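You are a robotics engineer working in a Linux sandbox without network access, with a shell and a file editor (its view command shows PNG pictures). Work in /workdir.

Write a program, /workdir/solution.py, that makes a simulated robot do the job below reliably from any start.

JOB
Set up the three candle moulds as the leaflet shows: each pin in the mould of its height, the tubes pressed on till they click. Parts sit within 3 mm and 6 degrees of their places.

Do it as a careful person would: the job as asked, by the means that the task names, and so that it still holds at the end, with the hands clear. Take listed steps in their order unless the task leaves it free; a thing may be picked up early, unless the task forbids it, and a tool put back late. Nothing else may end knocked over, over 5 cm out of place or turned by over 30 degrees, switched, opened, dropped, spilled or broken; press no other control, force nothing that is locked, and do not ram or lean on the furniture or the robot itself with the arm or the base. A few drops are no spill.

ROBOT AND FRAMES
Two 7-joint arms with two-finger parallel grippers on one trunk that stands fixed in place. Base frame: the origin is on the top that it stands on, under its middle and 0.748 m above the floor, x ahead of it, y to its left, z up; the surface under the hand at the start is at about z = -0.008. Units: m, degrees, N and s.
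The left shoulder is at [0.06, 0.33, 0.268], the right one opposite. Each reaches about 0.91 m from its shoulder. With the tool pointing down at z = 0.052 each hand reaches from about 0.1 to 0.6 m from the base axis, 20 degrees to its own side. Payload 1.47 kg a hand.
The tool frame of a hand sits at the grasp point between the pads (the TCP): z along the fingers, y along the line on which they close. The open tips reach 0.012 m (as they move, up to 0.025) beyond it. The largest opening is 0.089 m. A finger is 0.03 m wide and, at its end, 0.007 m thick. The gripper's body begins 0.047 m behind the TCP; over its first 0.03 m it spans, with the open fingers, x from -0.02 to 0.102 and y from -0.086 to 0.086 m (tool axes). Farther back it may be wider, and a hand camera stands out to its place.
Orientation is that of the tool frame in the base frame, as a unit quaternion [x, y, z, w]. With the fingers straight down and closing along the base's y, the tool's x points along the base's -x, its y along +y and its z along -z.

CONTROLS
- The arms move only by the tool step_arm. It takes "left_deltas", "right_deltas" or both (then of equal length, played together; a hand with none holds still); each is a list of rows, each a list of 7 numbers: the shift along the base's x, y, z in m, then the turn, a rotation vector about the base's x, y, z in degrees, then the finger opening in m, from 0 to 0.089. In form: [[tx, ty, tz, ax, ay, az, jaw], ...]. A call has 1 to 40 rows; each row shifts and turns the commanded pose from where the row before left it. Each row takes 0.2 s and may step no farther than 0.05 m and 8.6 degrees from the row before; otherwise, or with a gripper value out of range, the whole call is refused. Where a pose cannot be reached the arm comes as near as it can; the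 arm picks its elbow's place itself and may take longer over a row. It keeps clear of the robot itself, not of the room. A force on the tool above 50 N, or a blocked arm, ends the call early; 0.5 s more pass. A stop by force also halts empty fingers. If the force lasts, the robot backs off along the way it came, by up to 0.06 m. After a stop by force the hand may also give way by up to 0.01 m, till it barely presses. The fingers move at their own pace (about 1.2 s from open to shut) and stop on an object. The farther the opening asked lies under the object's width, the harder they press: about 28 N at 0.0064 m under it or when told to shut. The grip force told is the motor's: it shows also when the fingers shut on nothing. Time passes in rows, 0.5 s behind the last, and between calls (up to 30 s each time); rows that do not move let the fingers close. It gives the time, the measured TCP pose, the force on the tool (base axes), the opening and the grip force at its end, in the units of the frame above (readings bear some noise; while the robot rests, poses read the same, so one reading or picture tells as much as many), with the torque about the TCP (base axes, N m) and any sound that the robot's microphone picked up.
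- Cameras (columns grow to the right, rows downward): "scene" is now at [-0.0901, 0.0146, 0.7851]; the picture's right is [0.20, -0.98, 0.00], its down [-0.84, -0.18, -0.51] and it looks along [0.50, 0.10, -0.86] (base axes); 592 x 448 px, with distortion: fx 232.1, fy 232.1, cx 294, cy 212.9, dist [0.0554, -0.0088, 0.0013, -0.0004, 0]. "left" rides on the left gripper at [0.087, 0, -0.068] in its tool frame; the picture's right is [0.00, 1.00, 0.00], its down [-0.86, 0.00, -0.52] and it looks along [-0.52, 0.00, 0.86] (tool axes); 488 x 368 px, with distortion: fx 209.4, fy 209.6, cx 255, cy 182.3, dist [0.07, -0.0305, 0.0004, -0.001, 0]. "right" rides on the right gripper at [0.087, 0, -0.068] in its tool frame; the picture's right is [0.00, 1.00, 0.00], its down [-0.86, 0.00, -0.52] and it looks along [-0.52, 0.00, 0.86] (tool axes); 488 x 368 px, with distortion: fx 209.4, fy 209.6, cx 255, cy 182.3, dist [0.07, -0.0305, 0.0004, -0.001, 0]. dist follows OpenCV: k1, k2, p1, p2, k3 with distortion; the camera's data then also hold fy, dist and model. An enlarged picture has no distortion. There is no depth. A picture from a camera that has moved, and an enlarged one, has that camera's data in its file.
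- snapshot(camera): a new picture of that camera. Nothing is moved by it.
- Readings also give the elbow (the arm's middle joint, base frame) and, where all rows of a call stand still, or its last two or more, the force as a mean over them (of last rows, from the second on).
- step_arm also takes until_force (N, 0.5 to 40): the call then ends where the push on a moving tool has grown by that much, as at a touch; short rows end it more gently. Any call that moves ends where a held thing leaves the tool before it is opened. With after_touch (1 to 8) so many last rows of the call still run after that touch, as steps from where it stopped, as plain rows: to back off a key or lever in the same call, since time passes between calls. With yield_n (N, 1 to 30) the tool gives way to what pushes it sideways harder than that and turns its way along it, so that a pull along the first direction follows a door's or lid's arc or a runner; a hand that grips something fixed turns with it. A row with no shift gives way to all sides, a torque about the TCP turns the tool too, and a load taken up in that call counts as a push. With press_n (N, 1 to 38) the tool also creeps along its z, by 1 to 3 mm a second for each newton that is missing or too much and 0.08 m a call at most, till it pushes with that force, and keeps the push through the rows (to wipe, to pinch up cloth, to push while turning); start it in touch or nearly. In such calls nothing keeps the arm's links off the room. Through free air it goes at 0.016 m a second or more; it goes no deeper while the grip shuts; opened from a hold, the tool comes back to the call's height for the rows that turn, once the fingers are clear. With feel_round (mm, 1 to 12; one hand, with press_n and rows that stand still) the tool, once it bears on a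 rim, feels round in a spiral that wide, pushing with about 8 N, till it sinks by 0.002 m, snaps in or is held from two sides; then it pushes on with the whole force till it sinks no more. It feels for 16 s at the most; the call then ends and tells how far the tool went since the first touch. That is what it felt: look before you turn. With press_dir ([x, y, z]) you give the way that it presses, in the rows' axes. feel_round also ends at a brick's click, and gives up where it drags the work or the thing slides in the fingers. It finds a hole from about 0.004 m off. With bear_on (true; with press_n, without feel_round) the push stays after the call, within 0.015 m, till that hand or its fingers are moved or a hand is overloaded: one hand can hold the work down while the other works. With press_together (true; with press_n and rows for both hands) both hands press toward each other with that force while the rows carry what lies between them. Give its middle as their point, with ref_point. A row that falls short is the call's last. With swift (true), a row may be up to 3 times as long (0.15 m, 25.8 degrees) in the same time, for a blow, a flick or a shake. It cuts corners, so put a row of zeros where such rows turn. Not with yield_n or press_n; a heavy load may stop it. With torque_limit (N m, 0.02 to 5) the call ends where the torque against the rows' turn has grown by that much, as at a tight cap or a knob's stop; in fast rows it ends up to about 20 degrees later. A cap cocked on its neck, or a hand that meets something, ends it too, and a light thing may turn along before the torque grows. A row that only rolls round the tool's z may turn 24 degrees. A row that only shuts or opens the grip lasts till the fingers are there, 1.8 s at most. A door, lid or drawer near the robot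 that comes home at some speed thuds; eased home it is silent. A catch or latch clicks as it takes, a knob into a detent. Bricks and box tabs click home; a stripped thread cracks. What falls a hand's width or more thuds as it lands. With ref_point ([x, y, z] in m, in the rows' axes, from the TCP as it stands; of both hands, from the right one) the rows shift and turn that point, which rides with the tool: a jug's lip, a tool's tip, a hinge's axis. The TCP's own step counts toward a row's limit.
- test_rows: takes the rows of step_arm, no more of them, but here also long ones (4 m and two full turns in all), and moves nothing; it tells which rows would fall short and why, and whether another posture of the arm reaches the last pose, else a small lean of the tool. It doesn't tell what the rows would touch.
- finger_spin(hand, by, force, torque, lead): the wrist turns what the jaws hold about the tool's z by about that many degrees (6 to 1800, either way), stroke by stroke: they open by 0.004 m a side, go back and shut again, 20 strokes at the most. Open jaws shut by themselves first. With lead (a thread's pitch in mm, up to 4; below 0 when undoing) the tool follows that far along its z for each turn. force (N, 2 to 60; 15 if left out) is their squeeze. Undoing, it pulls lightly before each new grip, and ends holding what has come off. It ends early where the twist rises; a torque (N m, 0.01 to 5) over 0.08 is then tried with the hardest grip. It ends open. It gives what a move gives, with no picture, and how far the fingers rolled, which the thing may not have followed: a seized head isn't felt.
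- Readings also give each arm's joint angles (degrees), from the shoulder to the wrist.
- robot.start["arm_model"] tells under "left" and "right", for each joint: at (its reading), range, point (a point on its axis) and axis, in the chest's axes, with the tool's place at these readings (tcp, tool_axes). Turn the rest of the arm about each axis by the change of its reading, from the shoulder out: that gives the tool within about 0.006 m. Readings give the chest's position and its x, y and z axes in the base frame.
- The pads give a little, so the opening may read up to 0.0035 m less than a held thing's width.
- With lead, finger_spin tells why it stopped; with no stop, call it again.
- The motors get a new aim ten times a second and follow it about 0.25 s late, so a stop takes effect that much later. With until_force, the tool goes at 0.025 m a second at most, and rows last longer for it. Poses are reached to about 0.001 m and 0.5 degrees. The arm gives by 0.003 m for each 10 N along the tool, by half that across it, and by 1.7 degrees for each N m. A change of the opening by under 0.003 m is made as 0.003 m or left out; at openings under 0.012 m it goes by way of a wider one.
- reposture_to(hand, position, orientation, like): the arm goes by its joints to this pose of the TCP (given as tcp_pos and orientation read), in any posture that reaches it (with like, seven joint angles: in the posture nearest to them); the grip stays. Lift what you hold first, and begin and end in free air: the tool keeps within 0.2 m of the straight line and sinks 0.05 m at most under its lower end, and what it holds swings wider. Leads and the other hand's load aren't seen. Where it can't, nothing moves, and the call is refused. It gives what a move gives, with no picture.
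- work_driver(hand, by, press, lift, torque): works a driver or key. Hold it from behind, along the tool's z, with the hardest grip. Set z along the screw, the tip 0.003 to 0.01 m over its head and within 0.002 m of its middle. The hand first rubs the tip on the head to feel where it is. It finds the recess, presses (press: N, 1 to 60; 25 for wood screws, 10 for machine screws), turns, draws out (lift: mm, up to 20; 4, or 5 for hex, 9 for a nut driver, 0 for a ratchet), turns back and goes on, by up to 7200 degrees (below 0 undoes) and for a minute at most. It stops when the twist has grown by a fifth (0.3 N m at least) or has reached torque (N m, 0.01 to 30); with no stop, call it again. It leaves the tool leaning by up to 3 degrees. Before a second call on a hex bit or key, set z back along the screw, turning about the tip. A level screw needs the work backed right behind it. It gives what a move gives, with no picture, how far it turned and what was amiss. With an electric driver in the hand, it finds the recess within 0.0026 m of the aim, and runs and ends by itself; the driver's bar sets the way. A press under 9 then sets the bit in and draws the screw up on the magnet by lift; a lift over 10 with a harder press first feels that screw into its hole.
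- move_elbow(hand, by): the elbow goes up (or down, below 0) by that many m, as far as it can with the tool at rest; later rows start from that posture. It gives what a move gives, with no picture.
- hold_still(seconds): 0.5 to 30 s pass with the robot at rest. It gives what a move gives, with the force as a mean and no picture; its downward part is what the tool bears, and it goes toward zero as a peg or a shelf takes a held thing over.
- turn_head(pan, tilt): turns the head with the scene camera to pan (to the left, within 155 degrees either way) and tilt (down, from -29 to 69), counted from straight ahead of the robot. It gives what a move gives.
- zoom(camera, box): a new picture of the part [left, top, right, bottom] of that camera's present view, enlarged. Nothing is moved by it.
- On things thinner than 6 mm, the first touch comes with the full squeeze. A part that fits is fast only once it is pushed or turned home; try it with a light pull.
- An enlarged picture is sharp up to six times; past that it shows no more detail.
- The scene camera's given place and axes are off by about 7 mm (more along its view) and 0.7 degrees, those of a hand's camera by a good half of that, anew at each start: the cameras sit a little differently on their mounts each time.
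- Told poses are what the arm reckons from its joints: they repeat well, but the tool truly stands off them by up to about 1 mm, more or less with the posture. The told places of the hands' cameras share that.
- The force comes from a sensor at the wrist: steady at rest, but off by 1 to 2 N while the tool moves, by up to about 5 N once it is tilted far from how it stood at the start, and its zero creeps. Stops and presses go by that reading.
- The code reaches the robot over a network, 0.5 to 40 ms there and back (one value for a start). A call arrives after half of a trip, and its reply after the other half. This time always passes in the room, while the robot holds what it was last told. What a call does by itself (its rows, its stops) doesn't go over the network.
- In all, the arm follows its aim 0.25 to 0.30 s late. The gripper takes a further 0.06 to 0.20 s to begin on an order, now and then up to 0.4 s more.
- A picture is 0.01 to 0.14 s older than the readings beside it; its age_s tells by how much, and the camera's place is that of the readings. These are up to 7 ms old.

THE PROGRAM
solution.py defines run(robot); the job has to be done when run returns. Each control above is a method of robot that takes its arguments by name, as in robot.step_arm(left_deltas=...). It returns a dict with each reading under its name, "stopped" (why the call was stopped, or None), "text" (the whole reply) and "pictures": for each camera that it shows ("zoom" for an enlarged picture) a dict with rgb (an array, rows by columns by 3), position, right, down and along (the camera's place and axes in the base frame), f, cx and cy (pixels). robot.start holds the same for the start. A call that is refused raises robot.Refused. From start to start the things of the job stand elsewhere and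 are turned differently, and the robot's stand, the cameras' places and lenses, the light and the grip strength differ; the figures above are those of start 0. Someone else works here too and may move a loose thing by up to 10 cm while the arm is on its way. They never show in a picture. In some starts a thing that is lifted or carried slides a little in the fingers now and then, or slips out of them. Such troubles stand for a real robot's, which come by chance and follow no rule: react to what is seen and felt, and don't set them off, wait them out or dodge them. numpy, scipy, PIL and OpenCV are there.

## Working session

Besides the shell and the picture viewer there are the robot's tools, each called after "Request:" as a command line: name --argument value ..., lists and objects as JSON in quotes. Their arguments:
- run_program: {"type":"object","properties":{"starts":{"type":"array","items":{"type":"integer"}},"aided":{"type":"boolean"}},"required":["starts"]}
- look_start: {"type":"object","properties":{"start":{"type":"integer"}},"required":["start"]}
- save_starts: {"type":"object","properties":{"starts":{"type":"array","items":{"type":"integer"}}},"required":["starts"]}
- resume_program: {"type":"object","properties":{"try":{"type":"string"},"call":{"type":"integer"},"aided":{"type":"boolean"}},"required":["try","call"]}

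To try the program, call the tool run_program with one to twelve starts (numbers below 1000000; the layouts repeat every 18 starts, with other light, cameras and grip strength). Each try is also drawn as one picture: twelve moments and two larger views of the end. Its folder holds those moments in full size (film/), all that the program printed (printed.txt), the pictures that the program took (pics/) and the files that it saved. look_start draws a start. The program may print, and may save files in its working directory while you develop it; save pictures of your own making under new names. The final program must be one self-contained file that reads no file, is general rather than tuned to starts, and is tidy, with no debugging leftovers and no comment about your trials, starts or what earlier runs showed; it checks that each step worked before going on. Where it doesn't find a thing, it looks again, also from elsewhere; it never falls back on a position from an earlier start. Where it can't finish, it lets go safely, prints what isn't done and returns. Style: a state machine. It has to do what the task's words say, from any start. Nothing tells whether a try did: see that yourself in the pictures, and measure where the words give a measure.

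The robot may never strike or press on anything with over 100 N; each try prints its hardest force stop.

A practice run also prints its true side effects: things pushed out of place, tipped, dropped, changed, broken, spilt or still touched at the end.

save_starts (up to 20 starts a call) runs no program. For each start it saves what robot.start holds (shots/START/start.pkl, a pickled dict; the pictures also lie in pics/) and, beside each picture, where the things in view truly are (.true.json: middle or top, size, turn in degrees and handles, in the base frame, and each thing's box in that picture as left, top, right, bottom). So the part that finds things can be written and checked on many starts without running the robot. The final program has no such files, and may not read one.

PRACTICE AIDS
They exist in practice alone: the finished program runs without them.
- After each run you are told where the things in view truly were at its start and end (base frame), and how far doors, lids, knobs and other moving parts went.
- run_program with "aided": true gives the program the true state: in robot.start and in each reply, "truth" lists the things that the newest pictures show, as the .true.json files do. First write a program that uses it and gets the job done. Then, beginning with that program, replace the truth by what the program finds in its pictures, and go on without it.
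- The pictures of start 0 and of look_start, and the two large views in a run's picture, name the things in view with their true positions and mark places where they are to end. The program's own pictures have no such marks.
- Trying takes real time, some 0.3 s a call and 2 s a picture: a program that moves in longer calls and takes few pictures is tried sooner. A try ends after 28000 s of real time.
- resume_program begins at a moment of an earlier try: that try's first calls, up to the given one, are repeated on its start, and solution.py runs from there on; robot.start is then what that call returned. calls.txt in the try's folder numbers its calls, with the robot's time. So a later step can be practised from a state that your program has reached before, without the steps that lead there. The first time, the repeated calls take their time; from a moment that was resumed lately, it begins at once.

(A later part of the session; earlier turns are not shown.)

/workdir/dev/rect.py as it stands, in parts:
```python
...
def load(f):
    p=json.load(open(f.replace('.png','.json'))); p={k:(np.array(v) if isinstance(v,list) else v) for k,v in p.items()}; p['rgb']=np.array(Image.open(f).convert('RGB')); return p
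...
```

```bash
cd /workdir && cat > /tmp/a.py <<'E'
import pickle,numpy as np,json
np.set_printoptions(precision=3,suppress=True,linewidth=200)
s=pickle.load(open('shots/0/start.pkl','rb'))
print(s.keys())
print(json.dumps(s['arm_model'],default=lambda x:x.tolist())[:4000])
for i in list(range(36))+[1805,900014]:
    s=pickle.load(open(f'shots/{i}/start.pkl','rb'))
    print(i,np.array(s['left_joint angles']),np.array(s['left_tcp_pos']),'|',np.array(s['right_joint angles']),np.array(s['right_tcp_pos']))
E
python3 /tmp/a.py
```

```text
dict_keys(['stopped', 'text', 'time_s', 'left_tcp_pos', 'left_orientation', 'left_wrist_force', 'left_moment', 'left_grip_width', 'left_gripper_force', 'left_joint angles', 'left_elbow', 'right_tcp_pos', 'right_orientation', 'right_wrist_force', 'right_moment', 'right_grip_width', 'right_gripper_force', 'right_joint angles', 'right_elbow', 'chest position', 'chest axes', 'head pan, tilt', 'pictures', 'arm_model'])
{"left": {"at": [41.17, -6.94, -12.31, 120.13, -1.62, 66.64, -150.41], "range": [[-175.0, 175.0], [-116.0, 118.0], [-175.0, 175.0], [-3.0, 181.0], [-175.0, 175.0], [-95.0, 178.0], [-175.0, 175.0]], "point": [[0.06, 0.33, 0.0], [0.06, 0.33, 0.0], [0.0334, 0.3533, 0.2909], [0.079, 0.3282, 0.2971], [0.3803, 0.1597, 0.2325], [0.3803, 0.1597, 0.2325], [0.4464, 0.1221, 0.1355]], "axis": [[0.0, 0.0, -1.0], [0.6583, 0.7528, 0.0], [0.0909, -0.0795, -0.9927], [0.4839, 0.8747, -0.0258], [-0.7984, 0.4533, 0.3963], [0.4938, 0.8696, 0.0002], [-0.0003, -0.0001, 1.0]], "slides": [false, false, false, false, false, false, false], "tcp": [0.4464, 0.1222, -0.0143], "tool_axes": [[-1.0, 0.0, -0.0003], [0.0, 1.0, 0.0001], [0.0003, 0.0001, -1.0]]}, "right": {"at": [82.58, -45.21, -68.28, 117.38, -41.52, 84.8, -153.32], "range": [[-175.0, 175.0], [-116.0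, 118.0], [-175.0, 175.0], [-3.0, 181.0], [-175.0, 175.0], [-95.0, 178.0], [-175.0, 175.0]], "point": [[0.06, -0.33, 0.0], [0.06, -0.33, 0.0], [0.0332, -0.5362, 0.2065], [0.0833, -0.5289, 0.2203], [0.4159, -0.4194, 0.247], [0.4159, -0.4194, 0.247], [0.4838, -0.3854, 0.15]], "axis": [[0.0, 0.0, 1.0], [-0.9916, 0.1291, 0.0], [-0.0916, -0.7037, 0.7045], [-0.2825, 0.6968, 0.6593], [0.89, 0.4468, -0.0908], [-0.4487, 0.8937, -0.0012], [0.0003, -0.0011, -1.0]], "slides": [false, false, false, false, false, false, false], "tcp": [0.4839, -0.3856, 0.0002], "tool_axes": [[-1.0, 0.0004, -0.0003], [0.0004, 1.0, -0.0011], [0.0003, -0.0011, -1.0]]}}
0 [  41.2   -6.9  -12.3  120.1   -1.6   66.6 -150.4] [0.446 0.122 0.254] | [  82.6  -45.2  -68.3  117.4  -41.5   84.8 -153.3] [ 0.484 -0.386  0.268]
1 [  33.9   12.2    9.    92.4   -2.    75.4 -136.8] [ 0.463 -0.029  0.286] | [-70.5 -21.2  45.8 129.8  16.5  66.2 146.5] [ 0.434 -0.463  0.238]
2 [  91.7  -10.4  -45.3  106.5   -7.4   80.8 -131.9] [0.39  0.034 0.338] | [-62.2 -18.9  43.4 115.9  13.1  78.3 156.8] [ 0.464 -0.412  0.316]
3 [  24.2    4.4   12.9  102.9   -1.    72.9 -142.7] [0.462 0.032 0.282] | [-57.2 -31.6  40.  135.   20.9  71.3 151.4] [ 0.41  -0.39   0.252]
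4 [  45.8   -8.3  -17.8  123.4   -2.8   64.5 -150.6] [0.443 0.134 0.241] | [  63.4  -35.5  -36.9  127.7  -20.6   82.6 -145.3] [ 0.392 -0.246  0.312]
5 [  24.6    5.1   13.2  102.9   -1.4   72.  -142. ] [0.462 0.026 0.277] | [  73.8  -43.3  -61.   131.4  -38.1   76.6 -148.5] [ 0.439 -0.338  0.232]
6 [  24.7    7.8   14.7  103.2   -2.2   69.1 -140. ] [0.463 0.01  0.256] | [-70.  -17.   55.1 124.8  15.3  66.  157.6] [ 0.476 -0.403  0.239]
7 [  47.9    5.9    2.1   91.8    0.    82.4 -129.8] [ 0.387 -0.059  0.338] | [-63.3 -23.1  30.3 128.1  12.   72.4 141.3] [ 0.393 -0.506  0.278]
8 [  34.1   12.7    9.3   91.4   -2.1   76.1 -136.4] [ 0.461 -0.034  0.288] | [-54.8 -39.2  37.1 132.5  22.5  81.1 152. ] [ 0.387 -0.362  0.293]
9 [  18.3   11.9   20.3   92.2   -4.2   76.6 -140.8] [0.492 0.013 0.294] | [-73.6 -23.3  44.  123.2  16.6  74.7 143.5] [ 0.428 -0.476  0.286]
10 [  46.1   -8.1  -17.4  120.1   -2.8   67.9 -150.3] [0.444 0.129 0.26 ] | [  82.2  -50.2  -55.8  132.9  -39.8   83.1 -135.4] [ 0.411 -0.279  0.25 ]
11 [  43.7  -13.7   -5.2  114.5   -1.2   79.1 -141.1] [0.383 0.079 0.33 ] | [  61.3  -43.7  -34.9  128.1  -23.3   90.  -145.5] [ 0.366 -0.283  0.334]
12 [  17.7   23.    21.6   84.2   -8.6   74.4 -139.9] [ 0.54  -0.003  0.254] | [-70.1 -23.2  39.  125.7  15.1  73.3 142.3] [ 0.413 -0.49   0.28 ]
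13 [  26.8    4.8   10.8   98.8   -0.9   76.5 -142.3] [0.462 0.027 0.304] | [  60.   -47.4  -34.5  130.4  -24.6   91.3 -145.6] [ 0.355 -0.297  0.33 ]
14 [  26.     4.1   10.7  104.1   -0.8   71.9 -143.1] [0.462 0.035 0.277] | [-70.  -17.8  44.4 117.2  12.7  76.1 149.7] [ 0.453 -0.466  0.303]
15 [  22.5    2.9   11.8  115.6   -0.7   61.6 -145.4] [0.459 0.06  0.216] | [  70.4  -48.9  -53.7  132.3  -37.9   83.6 -146.5] [ 0.412 -0.34   0.26 ]
16 [  28.2    8.3   12.    90.8   -1.7   81.2 -139.7] [0.463 0.002 0.327] | [-72.8 -15.2  48.9 124.8  12.5  65.8 149.9] [ 0.456 -0.473  0.241]
17 [  25.7   11.5   16.7   99.1   -3.5   70.  -136.7] [ 0.463 -0.017  0.254] | [-60.8 -29.5  40.5 127.7  19.2  76.4 151.1] [ 0.421 -0.401  0.286]
18 [  35.   -10.6    4.1  109.9    0.7   80.6 -141.1] [0.387 0.059 0.34 ] | [  64.   -33.5  -37.   126.1  -19.5   82.2 -145.4] [ 0.398 -0.238  0.315]
19 [  28.8   11.8   14.5   90.2   -3.    78.4 -136.5] [ 0.462 -0.025  0.304] | [-59.8 -28.7  42.8 134.   20.5  69.1 151.7] [ 0.422 -0.395  0.243]
20 [  15.7   16.    24.    83.2   -6.5   82.1 -140.3] [0.51  0.009 0.319] | [  61.5  -41.9  -36.1  130.4  -23.2   85.9 -145.2] [ 0.373 -0.272  0.314]
21 [  28.2   10.4   13.7   96.    -2.5   73.9 -137.5] [ 0.462 -0.015  0.279] | [-67.1 -18.4  31.5 113.2   9.5  82.7 141.9] [ 0.408 -0.526  0.345]
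22 [  48.8  -16.9  -11.3  123.2   -3.4   73.4 -141.1] [0.379 0.099 0.293] | [  61.2  -32.9  -24.7  127.8  -13.2   82.8 -138.1] [ 0.351 -0.175  0.325]
23 [  20.2   13.6   18.5   83.1   -4.1   84.1 -141.4] [0.499 0.013 0.336] | [-55.8 -27.4  33.7 133.6  15.7  70.5 149.4] [ 0.406 -0.431  0.257]
24 [  37.1   -7.9    3.9  113.7    0.6   74.2 -139.2] [0.389 0.041 0.3  ] | [-67.6 -22.2  44.  113.7  15.1  82.8 152.4] [ 0.451 -0.427  0.339]
25 [  43.4   19.4    3.5   90.2   -1.2   70.4 -133. ] [ 0.455 -0.083  0.238] | [-71.6 -21.   46.2 130.2  16.5  65.6 145.6] [ 0.431 -0.469  0.234]
26 [  41.8    2.9    6.6  101.9   -0.4   75.2 -131.5] [ 0.39  -0.038  0.299] | [-61.5 -29.2  40.8 130.8  19.5  73.1 149.7] [ 0.418 -0.411  0.266]
27 [  44.1    2.5    3.9   97.7   -0.2   79.8 -132. ] [ 0.39  -0.035  0.328] | [-63.2 -14.7  43.3 125.9  11.   65.4 154.6] [ 0.46  -0.447  0.24 ]
28 [  48.8  -16.7  -11.2  122.7   -3.3   73.7 -141. ] [0.379 0.098 0.295] | [  78.9  -50.5  -58.6  126.8  -41.3   86.7 -144.2] [ 0.436 -0.34   0.266]
29 [  47.8  -12.5  -20.2  118.4   -4.5   73.4 -150.7] [0.438 0.15  0.294] | [  82.1  -46.   -57.6  124.2  -37.5   85.8 -142.3] [ 0.441 -0.305  0.282]
30 [  28.     9.7   13.2   97.    -2.3   73.6 -138.3] [ 0.463 -0.008  0.278] | [-60.3 -28.2  41.6 132.8  19.6  70.1 150.9] [ 0.422 -0.405  0.251]
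31 [   5.9   24.8   30.2   81.2  -12.5   77.3 -143.4] [0.574 0.047 0.267] | [-60.3 -33.1  39.1 121.9  20.3  85.3 152.2] [ 0.413 -0.377  0.333]
32 [  31.4   10.2   10.2   93.5   -1.9   76.5 -138.1] [ 0.463 -0.015  0.296] | [  72.4  -57.   -38.2  128.6  -31.7  100.  -137.2] [ 0.345 -0.308  0.34 ]
33 [  27.2    7.8   12.8   92.4   -1.8   80.1 -139.9] [0.463 0.005 0.322] | [-56.7 -35.4  37.9 126.9  21.   82.9 153.1] [ 0.403 -0.367  0.313]
34 [  23.3    7.1   15.   107.4   -2.    65.7 -141. ] [0.462 0.021 0.236] | [-68.9 -22.4  39.3 126.1  14.5  72.1 143.5] [ 0.418 -0.486  0.274]
35 [  21.3   18.5   18.5   92.3   -6.1   70.2 -138.9] [ 0.51  -0.009  0.239] | [-60.4 -27.4  29.5 122.1  13.2  82.4 144.4] [ 0.392 -0.468  0.332]
1805 [  23.5    3.3   11.8  111.3   -0.7   65.5 -144.4] [0.46  0.05  0.239] | [  72.2  -46.1  -54.5  130.5  -36.4   82.4 -146.4] [ 0.422 -0.328  0.263]
900014 [  33.9   11.1    8.2   89.5   -1.6   79.6 -137.8] [ 0.463 -0.021  0.313] | [  59.6  -48.7  -34.   130.6  -25.    92.7 -145.6] [ 0.349 -0.303  0.332]
```

View /workdir/runs/011_start37/film.png

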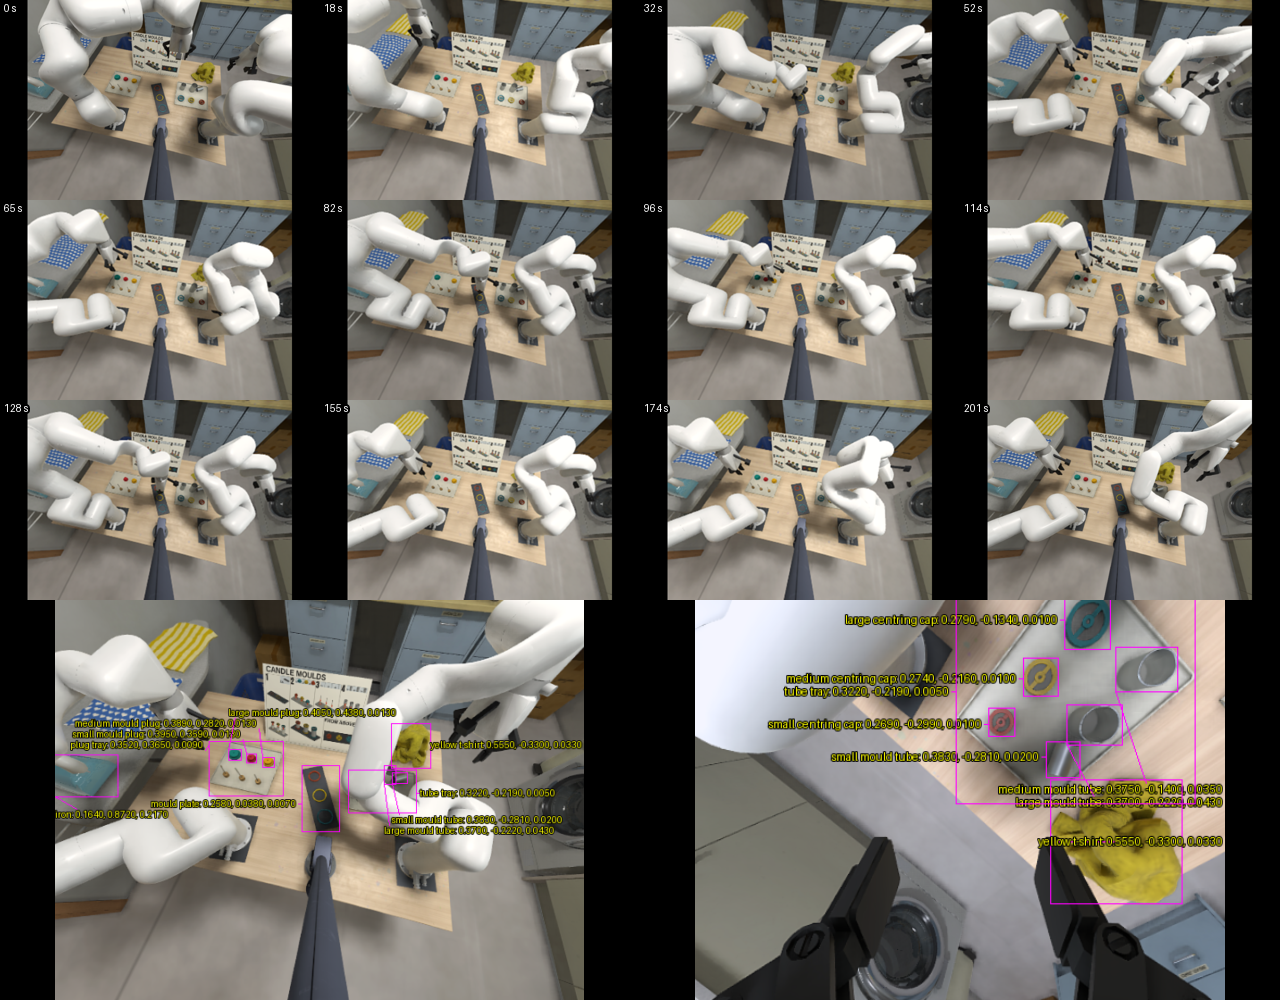

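```bash
cd /workdir && cat > /tmp/a.py <<'E'
import pickle,numpy as np
from scipy.spatial.transform import Rotation as Rot
np.set_printoptions(precision=3,suppress=True,linewidth=200)
d=pickle.load(open('runs/010_start36/data.pkl','rb'))['data']
s=pickle.load(open('shots/0/start.pkl','rb'))
def fk(m,q):
    R=np.eye(3);t=np.zeros(3)
    for i in range(7):
        r=Rot.from_rotvec(np.array(m['axis'][i])/np.linalg.norm(m['axis'][i])*np.radians(q[i]-m['at'][i])).as_matrix();p=np.array(m['point'][i])
        t=t+R@(p-r@p);R=R@r
    return R@m['tcp']+t+s['chest position'],R@np.array(m['tool_axes']).T
for e in d:
    h=e['hand'];r=e['reading'];q=r[h+'_joint angles'];p,R=fk(s['arm_model'][h],q)
    Rm=Rot.from_quat(r[h+'_orientation']).as_matrix()
    print(h,e['tag'][:14].ljust(14),np.array(q),np.array(r[h+'_tcp_pos']),np.round((p-r[h+'_tcp_pos'])*1000,1),np.round(Rot.from_matrix(R@Rm.T).as_rotvec(degrees=True),2))
for h in ('left','right'):
    m=s['arm_model'][h]
    R=np.eye(3);t=np.zeros(3)
    for i in range(7):
        print(R@m['point'][i]+t,R@m['axis'][i])
        r=Rot.from_rotvec(np.array(m['axis'][i])*np.radians(-m['at'][i])).as_matrix();p=np.array(m['point'][i])
        t=t+R@(p-r@p);R=R@r
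    print(fk(m,np.zeros(7)))
E
python3 /tmp/a.py
```

```text
left survey left    [ 20.9 -38.   -2.  134.5 -12.6  87.8 -69.6] [0.331 0.292 0.323] [-0.2  0.1 -0.2] [-0.05  0.02  0.07]
left survey left    [  52.8  -31.4  -95.7  104.4    0.7   99.3 -126.4] [0.331 0.589 0.273] [0.1 0.  0.3] [-0.05  0.01  0.04]
left survey left    [ 11.4 -10.9 -17.5 110.8  -4.5  91.6  -5.1] [0.429 0.39  0.323] [-0.1  0.5 -0.3] [0.   0.11 0.13]
right survey right   [ 41.1 -18.6  -0.4 119.4  -9.1  87.1 -48.3] [ 0.35  -0.132  0.322] [0.1 0.1 0.3] [ 0.03 -0.01  0.04]
right survey right   [  38.5  -46.2  -64.8  130.6   -1.    84.6 -103.2] [ 0.349 -0.429  0.272] [-0.1 -0.2 -0. ] [-0.01  0.08 -0.03]
right survey right   [ 23.2  -5.7  -9.7 106.    1.9  91.1  13.4] [ 0.447 -0.23   0.322] [-0.3  0.5  0.7] [-0.02  0.02 -0.03]
left survey mid     [ 41.8  -4.1  15.8 104.5  -5.1  89.6 -32.2] [ 0.3   -0.009  0.322] [0.1 0.  0.5] [-0.04 -0.05  0.01]
left survey mid     [ 28.5 -59.6 -41.9 153.1   5.9  75.8 -88.1] [0.299 0.288 0.272] [0.1 0.3 0.3] [-0.11 -0.04  0.08]
left survey mid     [ 18.2  -4.3  13.  104.8   7.1  89.6  30.3] [0.397 0.089 0.322] [ 0.2  0.4 -0.2] [-0.04  0.07  0.03]
left calib          [ 11.7 -11.4  20.5 156.8   8.7  33.8  84.4] [0.34  0.158 0.077] [ 0.9 -0.2  0.6] [ 0.01 -0.13  0.04]
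left calib          [ 21.1 -10.9  10.8 151.3   3.5  40.2  -1. ] [0.355 0.147 0.102] [ 0.  -0.1 -0. ] [0.02 0.09 0.01]
left calib          [  47.9  -37.   -45.6  178.2 -135.3    9.7  103.6] [0.293 0.182 0.088] [-0.5 -0.2 -0.2] [0.08 0.12 0.  ]
left calib          [  48.1   16.5  -16.2  123.9 -176.4  -40.8   99.6] [0.341 0.152 0.078] [-0.1 -0.3  0.1] [-0.02  0.14  0.03]
left calib          [  55.     8.9  -22.8  129.  -176.4  -40.9   19.7] [0.325 0.157 0.103] [-0.5  0.7 -0.3] [0.07 0.07 0.09]
right calib          [  39.5   29.6   23.6  106.   -16.7   47.3 -108.4] [0.337 0.157 0.077] [-0.1 -0.3 -0.3] [-0.03  0.03 -0.  ]
right calib          [ 54.8  28.9   7.3  99.2  -4.9  53.2 -25.8] [0.34  0.174 0.102] [ 0.2 -0.7 -0.1] [-0.02  0.05 -0.16]
right calib          [  -5.2   25.8   64.   134.6   79.2    2.3 -119.3] [0.339 0.101 0.087] [-0.2 -0.1  0.2] [ 0.02 -0.01  0.11]
right calib          [ 78.7  30.  -21.3 104.4  15.2  48.9  49.7] [0.34  0.156 0.077] [-0.8  1.   0.3] [ 0.1  -0.06  0.11]
right calib          [ 91.9  28.1 -37.4 108.   23.   50.5 112.9] [0.345 0.14  0.102] [ 0.  -0.3 -0.5] [-0.07 -0.03 -0.06]
left pre small moul [  40.7   33.9  -69.2  126.9 -137.2  -48.    33.8] [0.391 0.41  0.07 ] [0.  0.1 0.2] [-0.04 -0.01  0.03]
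left grip small mou [  35.    36.7  -62.5  128.4 -131.6  -43.4   29. ] [0.392 0.41  0.031] [-0.3  0.1 -0. ] [-0.05 -0.05  0.05]
left pre medium mou [  57.    32.8  -72.5  130.3 -137.3  -47.3   45.7] [0.384 0.335 0.071] [0.3 0.  0.1] [ 0.01 -0.15  0.07]
left grip medium mo [  51.6   25.4  -70.2  141.4 -140.3  -36.7   39.7] [0.331 0.364 0.04 ] [0.  0.3 0.2] [-0.01 -0.01  0.  ]
left slid medium mo [  57.8   23.4  -76.3  140.8 -144.3  -38.9   43.5] [0.331 0.364 0.06 ] [-0.2  0.   0.2] [-0.04  0.02 -0.  ]
left slid medium mo [  85.5   23.  -106.3  134.3 -154.3  -55.1   52.6] [0.331 0.364 0.16 ] [-0.1 -0.2  0.2] [-0.03 -0.    0.03]
left slid medium mo [ 100.1   39.5  -91.9  123.3 -137.3  -66.1   76.7] [0.343 0.154 0.16 ] [-0.3  0.1  0.1] [-0.    0.11 -0.03]
left slid medium mo [  85.4   22.5 -105.8  134.  -154.8  -54.9   53.3] [0.332 0.363 0.16 ] [ 0.3 -0.2  0.1] [ 0.01 -0.03 -0.03]
left slid medium mo [  57.4   23.3  -75.6  140.5 -144.8  -38.9   44.3] [0.332 0.364 0.06 ] [-0.2 -0.2  0. ] [ 0.03 -0.01  0.05]
left pre large moul [  21.1   36.8  -60.5  116.9 -139.   -50.3   27.6] [0.407 0.486 0.07 ] [0.1 0.1 0.4] [ 0.07 -0.14 -0.01]
left grip large mou [  17.2   40.   -55.6  118.2 -134.5  -46.    23.9] [0.407 0.486 0.03 ] [0.3 0.  0.3] [ 0.06 -0.06  0.09]
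left pre medium wic [  42.3   21.9  -86.6  134.2 -151.3  -47.6   25.8] [0.307 0.486 0.114] [-0.4 -0.5  0. ] [-0.05  0.13 -0.11]
left grip medium wi [  31.9   24.3  -76.   136.7 -145.2  -42.    20.1] [0.307 0.486 0.074] [-0.8 -0.4  0. ] [-0.05  0.1  -0.01]
right pre medium mou [ 140.5  -13.8 -107.3  135.   -19.4   42.6  -43. ] [ 0.421 -0.097  0.099] [-0.6  0.3 -0.2] [ 0.08  0.03 -0.05]
right grip medium mo [ 149.6  -20.7 -117.8  135.7  -30.1   38.4  -35.5] [ 0.42  -0.097  0.059] [-0.2 -0.8  0. ] [-0.09  0.07 -0.15]
right slid medium mo [106.1  30.4 -56.5  97.5  27.3  67.2 -48. ] [0.339 0.156 0.189] [ 0.4 -0.3  0. ] [-0.07 -0.04  0.07]
right pre large cent [109.3 -12.7 -71.5 153.1 -22.1  33.2 -43.2] [ 0.321 -0.103  0.062] [ 0.2 -0.4  0.1] [-0.01 -0.05  0.02]
right grip large cen [ 150.4  -10.1 -113.7  153.8  -22.8   24.   -42.8] [ 0.32  -0.103  0.021] [ 0.1 -0.4  0.1] [ 0.04 -0.05 -0.09]
[0.06 0.33 0.  ] [ 0.  0. -1.]
[0.06 0.33 0.  ] [-0.  1.  0.]
[0.06  0.33  0.293] [-0. -0. -1.]
[0.112 0.33  0.293] [ 0.  1. -0.]
[0.035 0.33  0.636] [-0. -0. -1.]
[0.035 0.33  0.636] [ 0.  1. -0.]
[-0.041  0.33   0.733] [-0. -0. -1.]
(array([-0.041,  0.33 ,  1.151]), array([[-1., -0.,  0.],
       [ 0., -1.,  0.],
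       [ 0.,  0.,  1.]]))
[ 0.06 -0.33  0.  ] [0. 0. 1.]
[ 0.06 -0.33  0.  ] [-0.  1.  0.]
[ 0.06  -0.33   0.293] [ 0. -0.  1.]
[ 0.113 -0.33   0.293] [-0.  1.  0.]
[ 0.035 -0.33   0.636] [0. 0. 1.]
[ 0.035 -0.33   0.636] [0. 1. 0.]
[-0.041 -0.33   0.733] [0. 0. 1.]
(array([-0.041, -0.33 ,  1.15 ]), array([[-1.,  0.,  0.],
       [-0., -1.,  0.],
       [ 0.,  0.,  1.]]))
```

```bash
cd /workdir
cat > dev/kin.py <<'E'
import numpy as np, cv2, pickle, time
from scipy.spatial.transform import Rotation as Rot
UP=np.array([0,0,1.])
def rodrigues(v): return cv2.Rodrigues(np.asarray(v,float))[0]
def rotvec(R): return Rot.from_matrix(R).as_rotvec()
def down(yaw,tilt=0):
    a=np.radians(yaw); x=np.array([np.cos(a),np.sin(a),0]); y=np.cross(-UP,x)
    return np.c_[x,y,-UP]@rodrigues([0,np.radians(tilt),0])
class Kin:
    def __init__(s,start,side):
        m=start['arm_model'][side];c=np.array(start['chest position'])
        s.at=np.radians(m['at']);s.lim=np.radians(m['range']);s.pt=np.array(m['point'])+c
        s.ax=np.array(m['axis']);s.ax/=np.linalg.norm(s.ax,axis=1)[:,None];s.tcp=m['tcp']+c;s.R=np.array(m['tool_axes']).T
    def fk(s,q):
        R=np.eye(3);t=np.zeros(3);P=[];A=[]
        for a,p,d in zip(s.ax,s.pt,q-s.at):
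            P.append(R@p+t);A.append(R@a);r=rodrigues(a*d);t=t+R@(p-r@p);R=R@r
        return R@s.tcp+t,R@s.R,np.array(P),np.array(A)
    def ik(s,p,R):
        sg=s.ax[0,2];w=p-0.25*R[:,2]-s.pt[0];az=np.arctan2(w[1],w[0])
        q=np.array([sg*az,0,0,2.1,0,1.0,0.])
        R0=s.fk(q)[1];tw=R0.T@R;q[6]=-sg*np.arctan2(tw[1,0]-tw[0,1],tw[0,0]+tw[1,1])*-1
        W=np.array([0,0,1,0,1,0,0.])
        for it in range(60):
            p1,R1,P,A=s.fk(q);J=np.r_[np.cross(A,p1-P).T,0.3*A.T];e=np.r_[p-p1,0.3*rotvec(R@R1.T)]
            k=1e-3 if it<20 else 1e-5
            dq=np.linalg.solve(J.T@J+np.diag(k*W+k),J.T@e-k*W*q)
            q=np.clip(q+dq*min(1,0.4/np.abs(dq).max()),s.lim[:,0]+0.1,s.lim[:,1]-0.1)
            if it>=20 and np.abs(dq).max()<1e-3:break
        return q if np.linalg.norm(e)<1e-3 else None
E
cat > /tmp/a.py <<'E'
import sys;sys.path.insert(0,'dev')
from kin import *
np.set_printoptions(precision=1,suppress=True,linewidth=200)
d=pickle.load(open('runs/010_start36/data.pkl','rb'))['data']
s=pickle.load(open('shots/1/start.pkl','rb'))
K={h:Kin(s,h) for h in('left','right')}
for e in d[:22]:
    h=e['hand'];r=e['reading'];t=time.time();q=K[h].ik(np.array(r[h+'_tcp_pos']),Rot.from_quat(r[h+'_orientation']).as_matrix())
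    print(h,np.array(r[h+'_joint angles']),None if q is None else np.degrees(q),round(time.time()-t,3))
E
python3 /tmp/a.py
```

```text
left [ 20.9 -38.   -2.  134.5 -12.6  87.8 -69.6] [ 11.  -38.2   5.  134.7  -8.6  86.7 -74.4] 0.009
left [  52.8  -31.4  -95.7  104.4    0.7   99.3 -126.4] [ -59.5    7.6    1.7  103.3   20.8  104.5 -149.3] 0.005
left [ 11.4 -10.9 -17.5 110.8  -4.5  91.6  -5.1] [ -8.3 -10.4   0.3 110.9  -1.7  91.3  -8. ] 0.005
right [ 41.1 -18.6  -0.4 119.4  -9.1  87.1 -48.3] [ 37.8 -18.6   2.4 119.5  -8.3  86.9 -49.1] 0.005
right [  38.5  -46.2  -64.8  130.6   -1.    84.6 -103.2] [ -37.8  -14.2   -4.4  128.6   28.4   94.8 -137.2] 0.005
right [ 23.2  -5.7  -9.7 106.    1.9  91.1  13.4] [ 13.1  -5.6  -0.2 106.1   2.7  91.   12.5] 0.005
left [ 41.8  -4.1  15.8 104.5  -5.1  89.6 -32.2] [ 57.9  -3.9   0.4 104.5  -6.   89.7 -31.3] 0.004
left [ 28.5 -59.6 -41.9 153.1   5.9  75.8 -88.1] [  -6.6  -43.4  -15.7  151.3   28.2   84.9 -113. ] 0.007
left [ 18.2  -4.3  13.  104.8   7.1  89.6  30.3] [ 32.3  -4.2  -0.4 104.8   6.2  89.5  31.2] 0.005
left [ 11.7 -11.4  20.5 156.8   8.7  33.8  84.4] [ 31.7 -10.7  -0.5 157.    1.5  33.5  89.6] 0.005
left [ 21.1 -10.9  10.8 151.3   3.5  40.2  -1. ] [ 31.8 -10.8  -0.1 151.4   0.3  40.    1.5] 0.005
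left [  47.9  -37.   -45.6  178.2 -135.3    9.7  103.6] None 0.013
left [  48.1   16.5  -16.2  123.9 -176.4  -40.8   99.6] [ 32.1  -9.6   1.1 155.6  -3.7  34.5 -73.9] 0.005
left [  55.     8.9  -22.8  129.  -176.4  -40.9   19.7] [  33.   -18.9    0.8  159.5   -1.4   37.4 -155.4] 0.004
right [  39.5   29.6   23.6  106.   -16.7   47.3 -108.4] [  61.1   27.4   -0.5  106.4   -0.8   45.7 -119. ] 0.005
right [ 54.8  28.9   7.3  99.2  -4.9  53.2 -25.8] [ 61.3  28.7  -0.2  99.2  -0.4  53.  -28.8] 0.004
right [  -5.2   25.8   64.   134.6   79.2    2.3 -119.3] [  46.1   12.7    8.6  133.7   92.8   20.9 -122.6] 0.007
right [ 78.7  30.  -21.3 104.4  15.2  48.9  49.7] [ 59.2  28.2   0.6 104.8   0.9  47.7  59.1] 0.006
right [ 91.9  28.1 -37.4 108.   23.   50.5 112.9] [ 58.   22.9   0.6 108.8   1.1  47.5 127.6] 0.005
left [  40.7   33.9  -69.2  126.9 -137.2  -48.    33.8] [ -13.6   -7.1    0.5  154.9   -2.2   31.9 -101.3] 0.005
left [  35.    36.7  -62.5  128.4 -131.6  -43.4   29. ] [ -13.2    0.8   -0.1  155.6   -3.    23.5 -100.5] 0.005
left [  57.    32.8  -72.5  130.3 -137.3  -47.3   45.7] [ -0.9 -10.    0.7 157.7  -2.   32.6 -88.6] 0.005
```

```bash
cd /workdir && cat > dev/e7.py <<'E'
Z=UP
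CAM=np.array([0.087,0,-0.068])
LOG=open('log.txt','w')
def log(*a): print(*a,file=LOG,flush=True)
def truth(r):
    t=r['truth']
    return {x['name']:x for x in t}
def view_pose(T,heading,lean,dist,off=16):
    R=down(heading,off-lean);a=np.radians(heading);l=np.radians(lean)
    c=np.array(T)+dist*np.array([np.cos(a)*np.sin(l),np.sin(a)*np.sin(l),np.cos(l)])
    return c-R@CAM,R
class Skip(Exception):pass
class Hand:
    def __init__(s,robot,name):
        s.robot=robot; s.n=name; s.r=robot.start; s.jaw=0.089; s.sync();s.k=Kin(robot.start,name)
    def sync(s):
        s.p=np.array(s.r[s.n+'_tcp_pos']); s.R=Rot.from_quat(s.r[s.n+'_orientation']).as_matrix()
    def say(s,tag):
        r=s.r;known=('tcp_pos','orientation','wrist_force','moment','grip_width','gripper_force','joint angles','elbow','chest','head pan','pictures','text','truth','time_s','stopped','joints allow','mean force','stops so')
        log(r['time_s'],s.n,tag,np.round(s.p,3),'err',np.round((r[s.n+'_tcp_pos']-s.p)*1000,1),np.round(np.degrees(rotvec(Rot.from_quat(r[s.n+'_orientation']).as_matrix()@s.R.T)),1),'q',r[s.n+'_joint angles'],'F',r[s.n+'_wrist_force'],'w',r[s.n+'_grip_width'],(r['stopped'] or '')[:70],{k:v for k,v in r.items() if not any(q in k for q in known)})
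        if any('out of reach' in k for k in r): s.sync();raise Skip
    def jump(s,p,R):
        q=s.k.ik(np.array(p),R)
        if q is None: log('NOIK',p);return False
        try: s.r=s.robot.reposture_to(hand=s.n,position=[float(x) for x in p],orientation=Rot.from_matrix(R).as_quat().tolist(),like=np.degrees(q).tolist())
        except s.robot.Refused as e: log('REFUSED',p,np.degrees(q).round(),e);return False
        s.p=np.array(p);s.R=R;s.say('jump '+str(np.degrees(q).round()));return True
    def go(s,p=None,jaw=None,step=0.04,extra=0,**kw):
        if p is None:p=s.p
        if jaw is not None:s.jaw=jaw
        d=np.array(p)-s.p;n=int(max(1,np.ceil(np.linalg.norm(d)/step)))
        s.r=r=s.robot.step_arm(**{s.n+'_deltas':[[*map(float,d/n),0,0,0,float(s.jaw)]]*n+[[0,0,0,0,0,0,float(s.jaw)]]*extra},**kw)
        if r['stopped'] and d@d>0: s.p=s.p+d*((r[s.n+'_tcp_pos']-s.p)@d)/(d@d)
        else: s.p=s.p+d
        s.say('go');return r
    def zoom(s,P,size):
        c=s.p+s.R@CAM; Rc=s.R@np.array([[0,1,0],[-0.8564,0,-0.5165],[-0.5165,0,0.8564]]).T
        q=(np.array(P)-c)@Rc
        K=np.array([[209.4,0,255],[0,209.6,182.3],[0,0,1]])
        u=cv2.projectPoints(q[None],np.zeros(3),np.zeros(3),K,np.array([0.07,-0.03,0,0,0]))[0].ravel()
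        h=max(size/q[2]*209.4,61)/2; w=h*488/368
        b=[max(0,u[0]-w),max(0,u[1]-h),min(487,u[0]+w),min(367,u[1]+h)]
        return s.robot.zoom(camera=s.n,box=[float(x) for x in b])
def run(robot):
    L=Hand(robot,'left');R=Hand(robot,'right');data=[];T=truth(robot.start)
    def rec(h,tag,r):
        T.update(truth(r))
        p=dict(r['pictures']['zoom']);p['rgb']=cv2.imencode('.png',p['rgb'])[1]
        data.append(dict(hand=h.n,tag=tag,pic=p,truth=truth(r),reading={k:v for k,v in h.r.items() if k not in('pictures','truth')}))
    try:
        for h in (L,R): h.go([h.p[0]-0.02,h.p[1],0.33])
        assert L.jump([0.35,0.3,0.33],down(-90)) and R.jump([0.35,-0.3,0.33],down(90))
        for h,C,hd,tag in ((L,[0.33,0.39,0],-90,'left'),(R,[0.35,-0.23,0],90,'right'),(L,[0.3,0.09,0],-90,'mid')):
            for a,l in ((hd,28),(hd,-25),(0,28)):
                if h.jump(*view_pose(C,a,l,0.42)): rec(h,'survey '+tag,robot.zoom(camera=h.n,box=[100,0,410,233]))
        C=np.array(T['mould plate']['centre'])
        for h in (L,R):
            w=C-h.k.pt[0];az=np.degrees(np.arctan2(w[1],w[0]))
            assert h.jump([C[0],C[1],0.25],down(az-140))
            for a,l,d in zip((-140,-70,0,0,70,140),(32,32,32,10,32,32),(0.2,0.17,0.24,0.22,0.17,0.2)):
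                if h.jump(*view_pose(C,az+a,l,d,31)): rec(h,'calib',h.zoom(C,0.2))
            h.go(h.p+Z*0.12)
            assert h.jump([0.33,0.38 if h is L else -0.3,0.25],down(-90 if h is L else 90))
        def pose(n):
            t=T[n];return np.array(t['centre']),t['tilt'],t['yaw']
        def carry(h,n,D,grip,jaw,lift,dest,take=True):
            for k in range(3):
                P=pose(n)[0];top=T[n]['foot_top_z'][1];G=np.array([P[0],P[1],top+lift])
                if not h.jump([G[0],G[1],0.17],D): return
                h.go(jaw=jaw);rec(h,'high '+n,h.zoom(P,0.2))
                if np.linalg.norm(pose(n)[0]-P)<0.003: break
                log('EVENT moved',n,P,pose(n)[0]);take=False
            if not take: return
            h.go(G+Z*0.04,extra=1);rec(h,'pre '+n,h.zoom(P,0.1))
            if np.linalg.norm(pose(n)[0]-P)>0.002:
                log('EVENT moved on the way down',n,P,pose(n)[0]);h.go([G[0],G[1],0.17]);return
            h.go(G,step=0.005,until_force=6);r=h.go(jaw=grip);T.update(truth(r));P2=pose(n)[0]
            if np.linalg.norm(P2-P)>0.003: log('EVENT moved late',n,P,P2)
            off=P2-r[h.n+'_tcp_pos'];t0=pose(n)[1:];rec(h,'grip '+n,h.zoom(P,0.1))
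            for k,W in enumerate((G+Z*0.03,G+Z*0.13,dest+Z*(G[2]+0.13),G+Z*0.13,G+Z*0.03)):
                r=h.go(W);T.update(truth(r));o=pose(n)[0]-r[h.n+'_tcp_pos']
                if np.linalg.norm(o-off)>0.0022 or abs(pose(n)[1]-t0[0])>1 or r['stopped']:
                    log('EVENT slid',n,'leg',k,'t',r['time_s'],np.round((o-off)@D*1000,1),t0,pose(n),r['stopped'],r.get('heard'),r[h.n+'_grip_width']);big=np.linalg.norm(o-off)>0.02;off=o;t0=pose(n)[1:]
                    rec(h,'slid '+n,h.zoom(h.p-Z*0.02,0.12))
                    if r['stopped'] or big: h.go(jaw=jaw);h.go([h.p[0],h.p[1],0.2]);return
                if k==2: rec(h,'held '+n,h.zoom(pose(n)[0],0.11))
            h.go(G+Z*0.001,step=0.003,until_force=4);h.go(jaw=jaw);h.go([h.p[0],h.p[1],0.17])
        s=T['mould plate']['size'][0]/0.28;C[2]=0
        for n,r in (('small',0.015),('medium',0.018),('large',0.021)):
            carry(L,n+' mould plug',down(-90),2*r*s-0.008,2*r*s+0.02,0.014,C)
        for n in ('short','medium','long'):
            if n+' wick pin' in T: carry(L,n+' wick pin',down(-90),0,0.03,0.0,C,np.hypot(*(pose(n+' wick pin')[0]-L.k.pt[0])[:2])>0.2)
        for n in ('small','medium','large'):
            n+=' mould tube';carry(R,n,down(90),0,0.06,0.0,C,T[n]['tilt']<5)
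        carry(R,'large centring cap',down(100),0,0.07,0.013,C)
    except Skip: log('EVENT skip')
    finally:
        pickle.dump(dict(data=data,start=robot.start['truth']),open('data.pkl','wb'))
E
cat dev/kin.py dev/e7.py > solution.py
```

```text
(no output)
```

Request:
run_program --starts '[37]' --aided true

```text
start 37: the program ran to its end; ended at 271 s after 208 calls; force stops 0; side effects: none; picture: runs/012_start37/film.png
truly, at the start (base frame, m): mould plate middle [0.258, 0.038, 0.007], turned -159.0 degrees; small mould plug middle [0.397, 0.36, 0.013], turned -95.0 degrees; short wick pin middle [0.287, 0.301, 0.036], turned -95.0 degrees; small centring cap middle [0.269, -0.299, 0.01], turned -94.0 degrees; medium mould plug middle [0.39, 0.282, 0.013], turned -95.0 degrees; medium centring cap middle [0.274, -0.216, 0.01], turned -94.0 degrees; large mould plug middle [0.405, 0.438, 0.013], turned -95.0 degrees; large centring cap middle [0.279, -0.134, 0.01], turned -94.0 degrees; small mould tube middle [0.383, -0.281, 0.02], turned -44.0 degrees; medium mould tube middle [0.375, -0.14, 0.035], turned -94.0 degrees; large mould tube middle [0.37, -0.222, 0.043], turned -94.0 degrees; yellow t-shirt middle [0.555, -0.33, 0.033], its own corners (two of the hem, then the upper outer ends) [[0.456, -0.353, 0.002], [0.547, -0.364, 0.0], [0.617, -0.407, 0.003], [0.529, -0.232, 0.0]], the middle of its top edge [0.652, -0.297, 0.009], 23% lying open; tube tray middle [0.322, -0.219, 0.005], turned -94.0 degrees; leaflet middle [0.597, 0.11, 0.131], turned -93.0 degrees
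truly, at the end (base frame, m): mould plate middle [0.258, 0.038, 0.007], turned -159.0 degrees; small mould plug middle [0.395, 0.36, 0.013], turned -99.0 degrees; short wick pin middle [0.283, 0.302, 0.036], turned -102.0 degrees; small centring cap middle [0.269, -0.299, 0.01], turned -94.0 degrees; medium mould plug middle [0.389, 0.283, 0.013], turned -95.0 degrees; medium centring cap middle [0.274, -0.216, 0.01], turned -94.0 degrees; large mould plug middle [0.403, 0.439, 0.013], turned -95.0 degrees; large centring cap middle [0.279, -0.135, 0.01], turned -93.0 degrees; small mould tube middle [0.386, -0.28, 0.02], turned 25.0 degrees; medium mould tube middle [0.376, -0.14, 0.035], turned -94.0 degrees; large mould tube middle [0.37, -0.223, 0.043], turned -94.0 degrees; plug tray middle [0.351, 0.364, 0.009], turned -95.0 degrees; tube tray middle [0.322, -0.219, 0.005], turned -94.0 degrees; yellow t-shirt middle [0.555, -0.33, 0.033], its own corners (two of the hem, then the upper outer ends) [[0.456, -0.353, 0.002], [0.547, -0.364, 0.0], [0.617, -0.407, 0.003], [0.529, -0.232, 0.0]], the middle of its top edge [0.652, -0.297, 0.009], 23% lying open; leaflet middle [0.597, 0.11, 0.131], turned -93.0 degrees
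truly, parts that move: iron heat dial turns from 0 (shut) to 270 (open) degrees: 0 at the start, 0 to 0 on the way, 0 at the end
```

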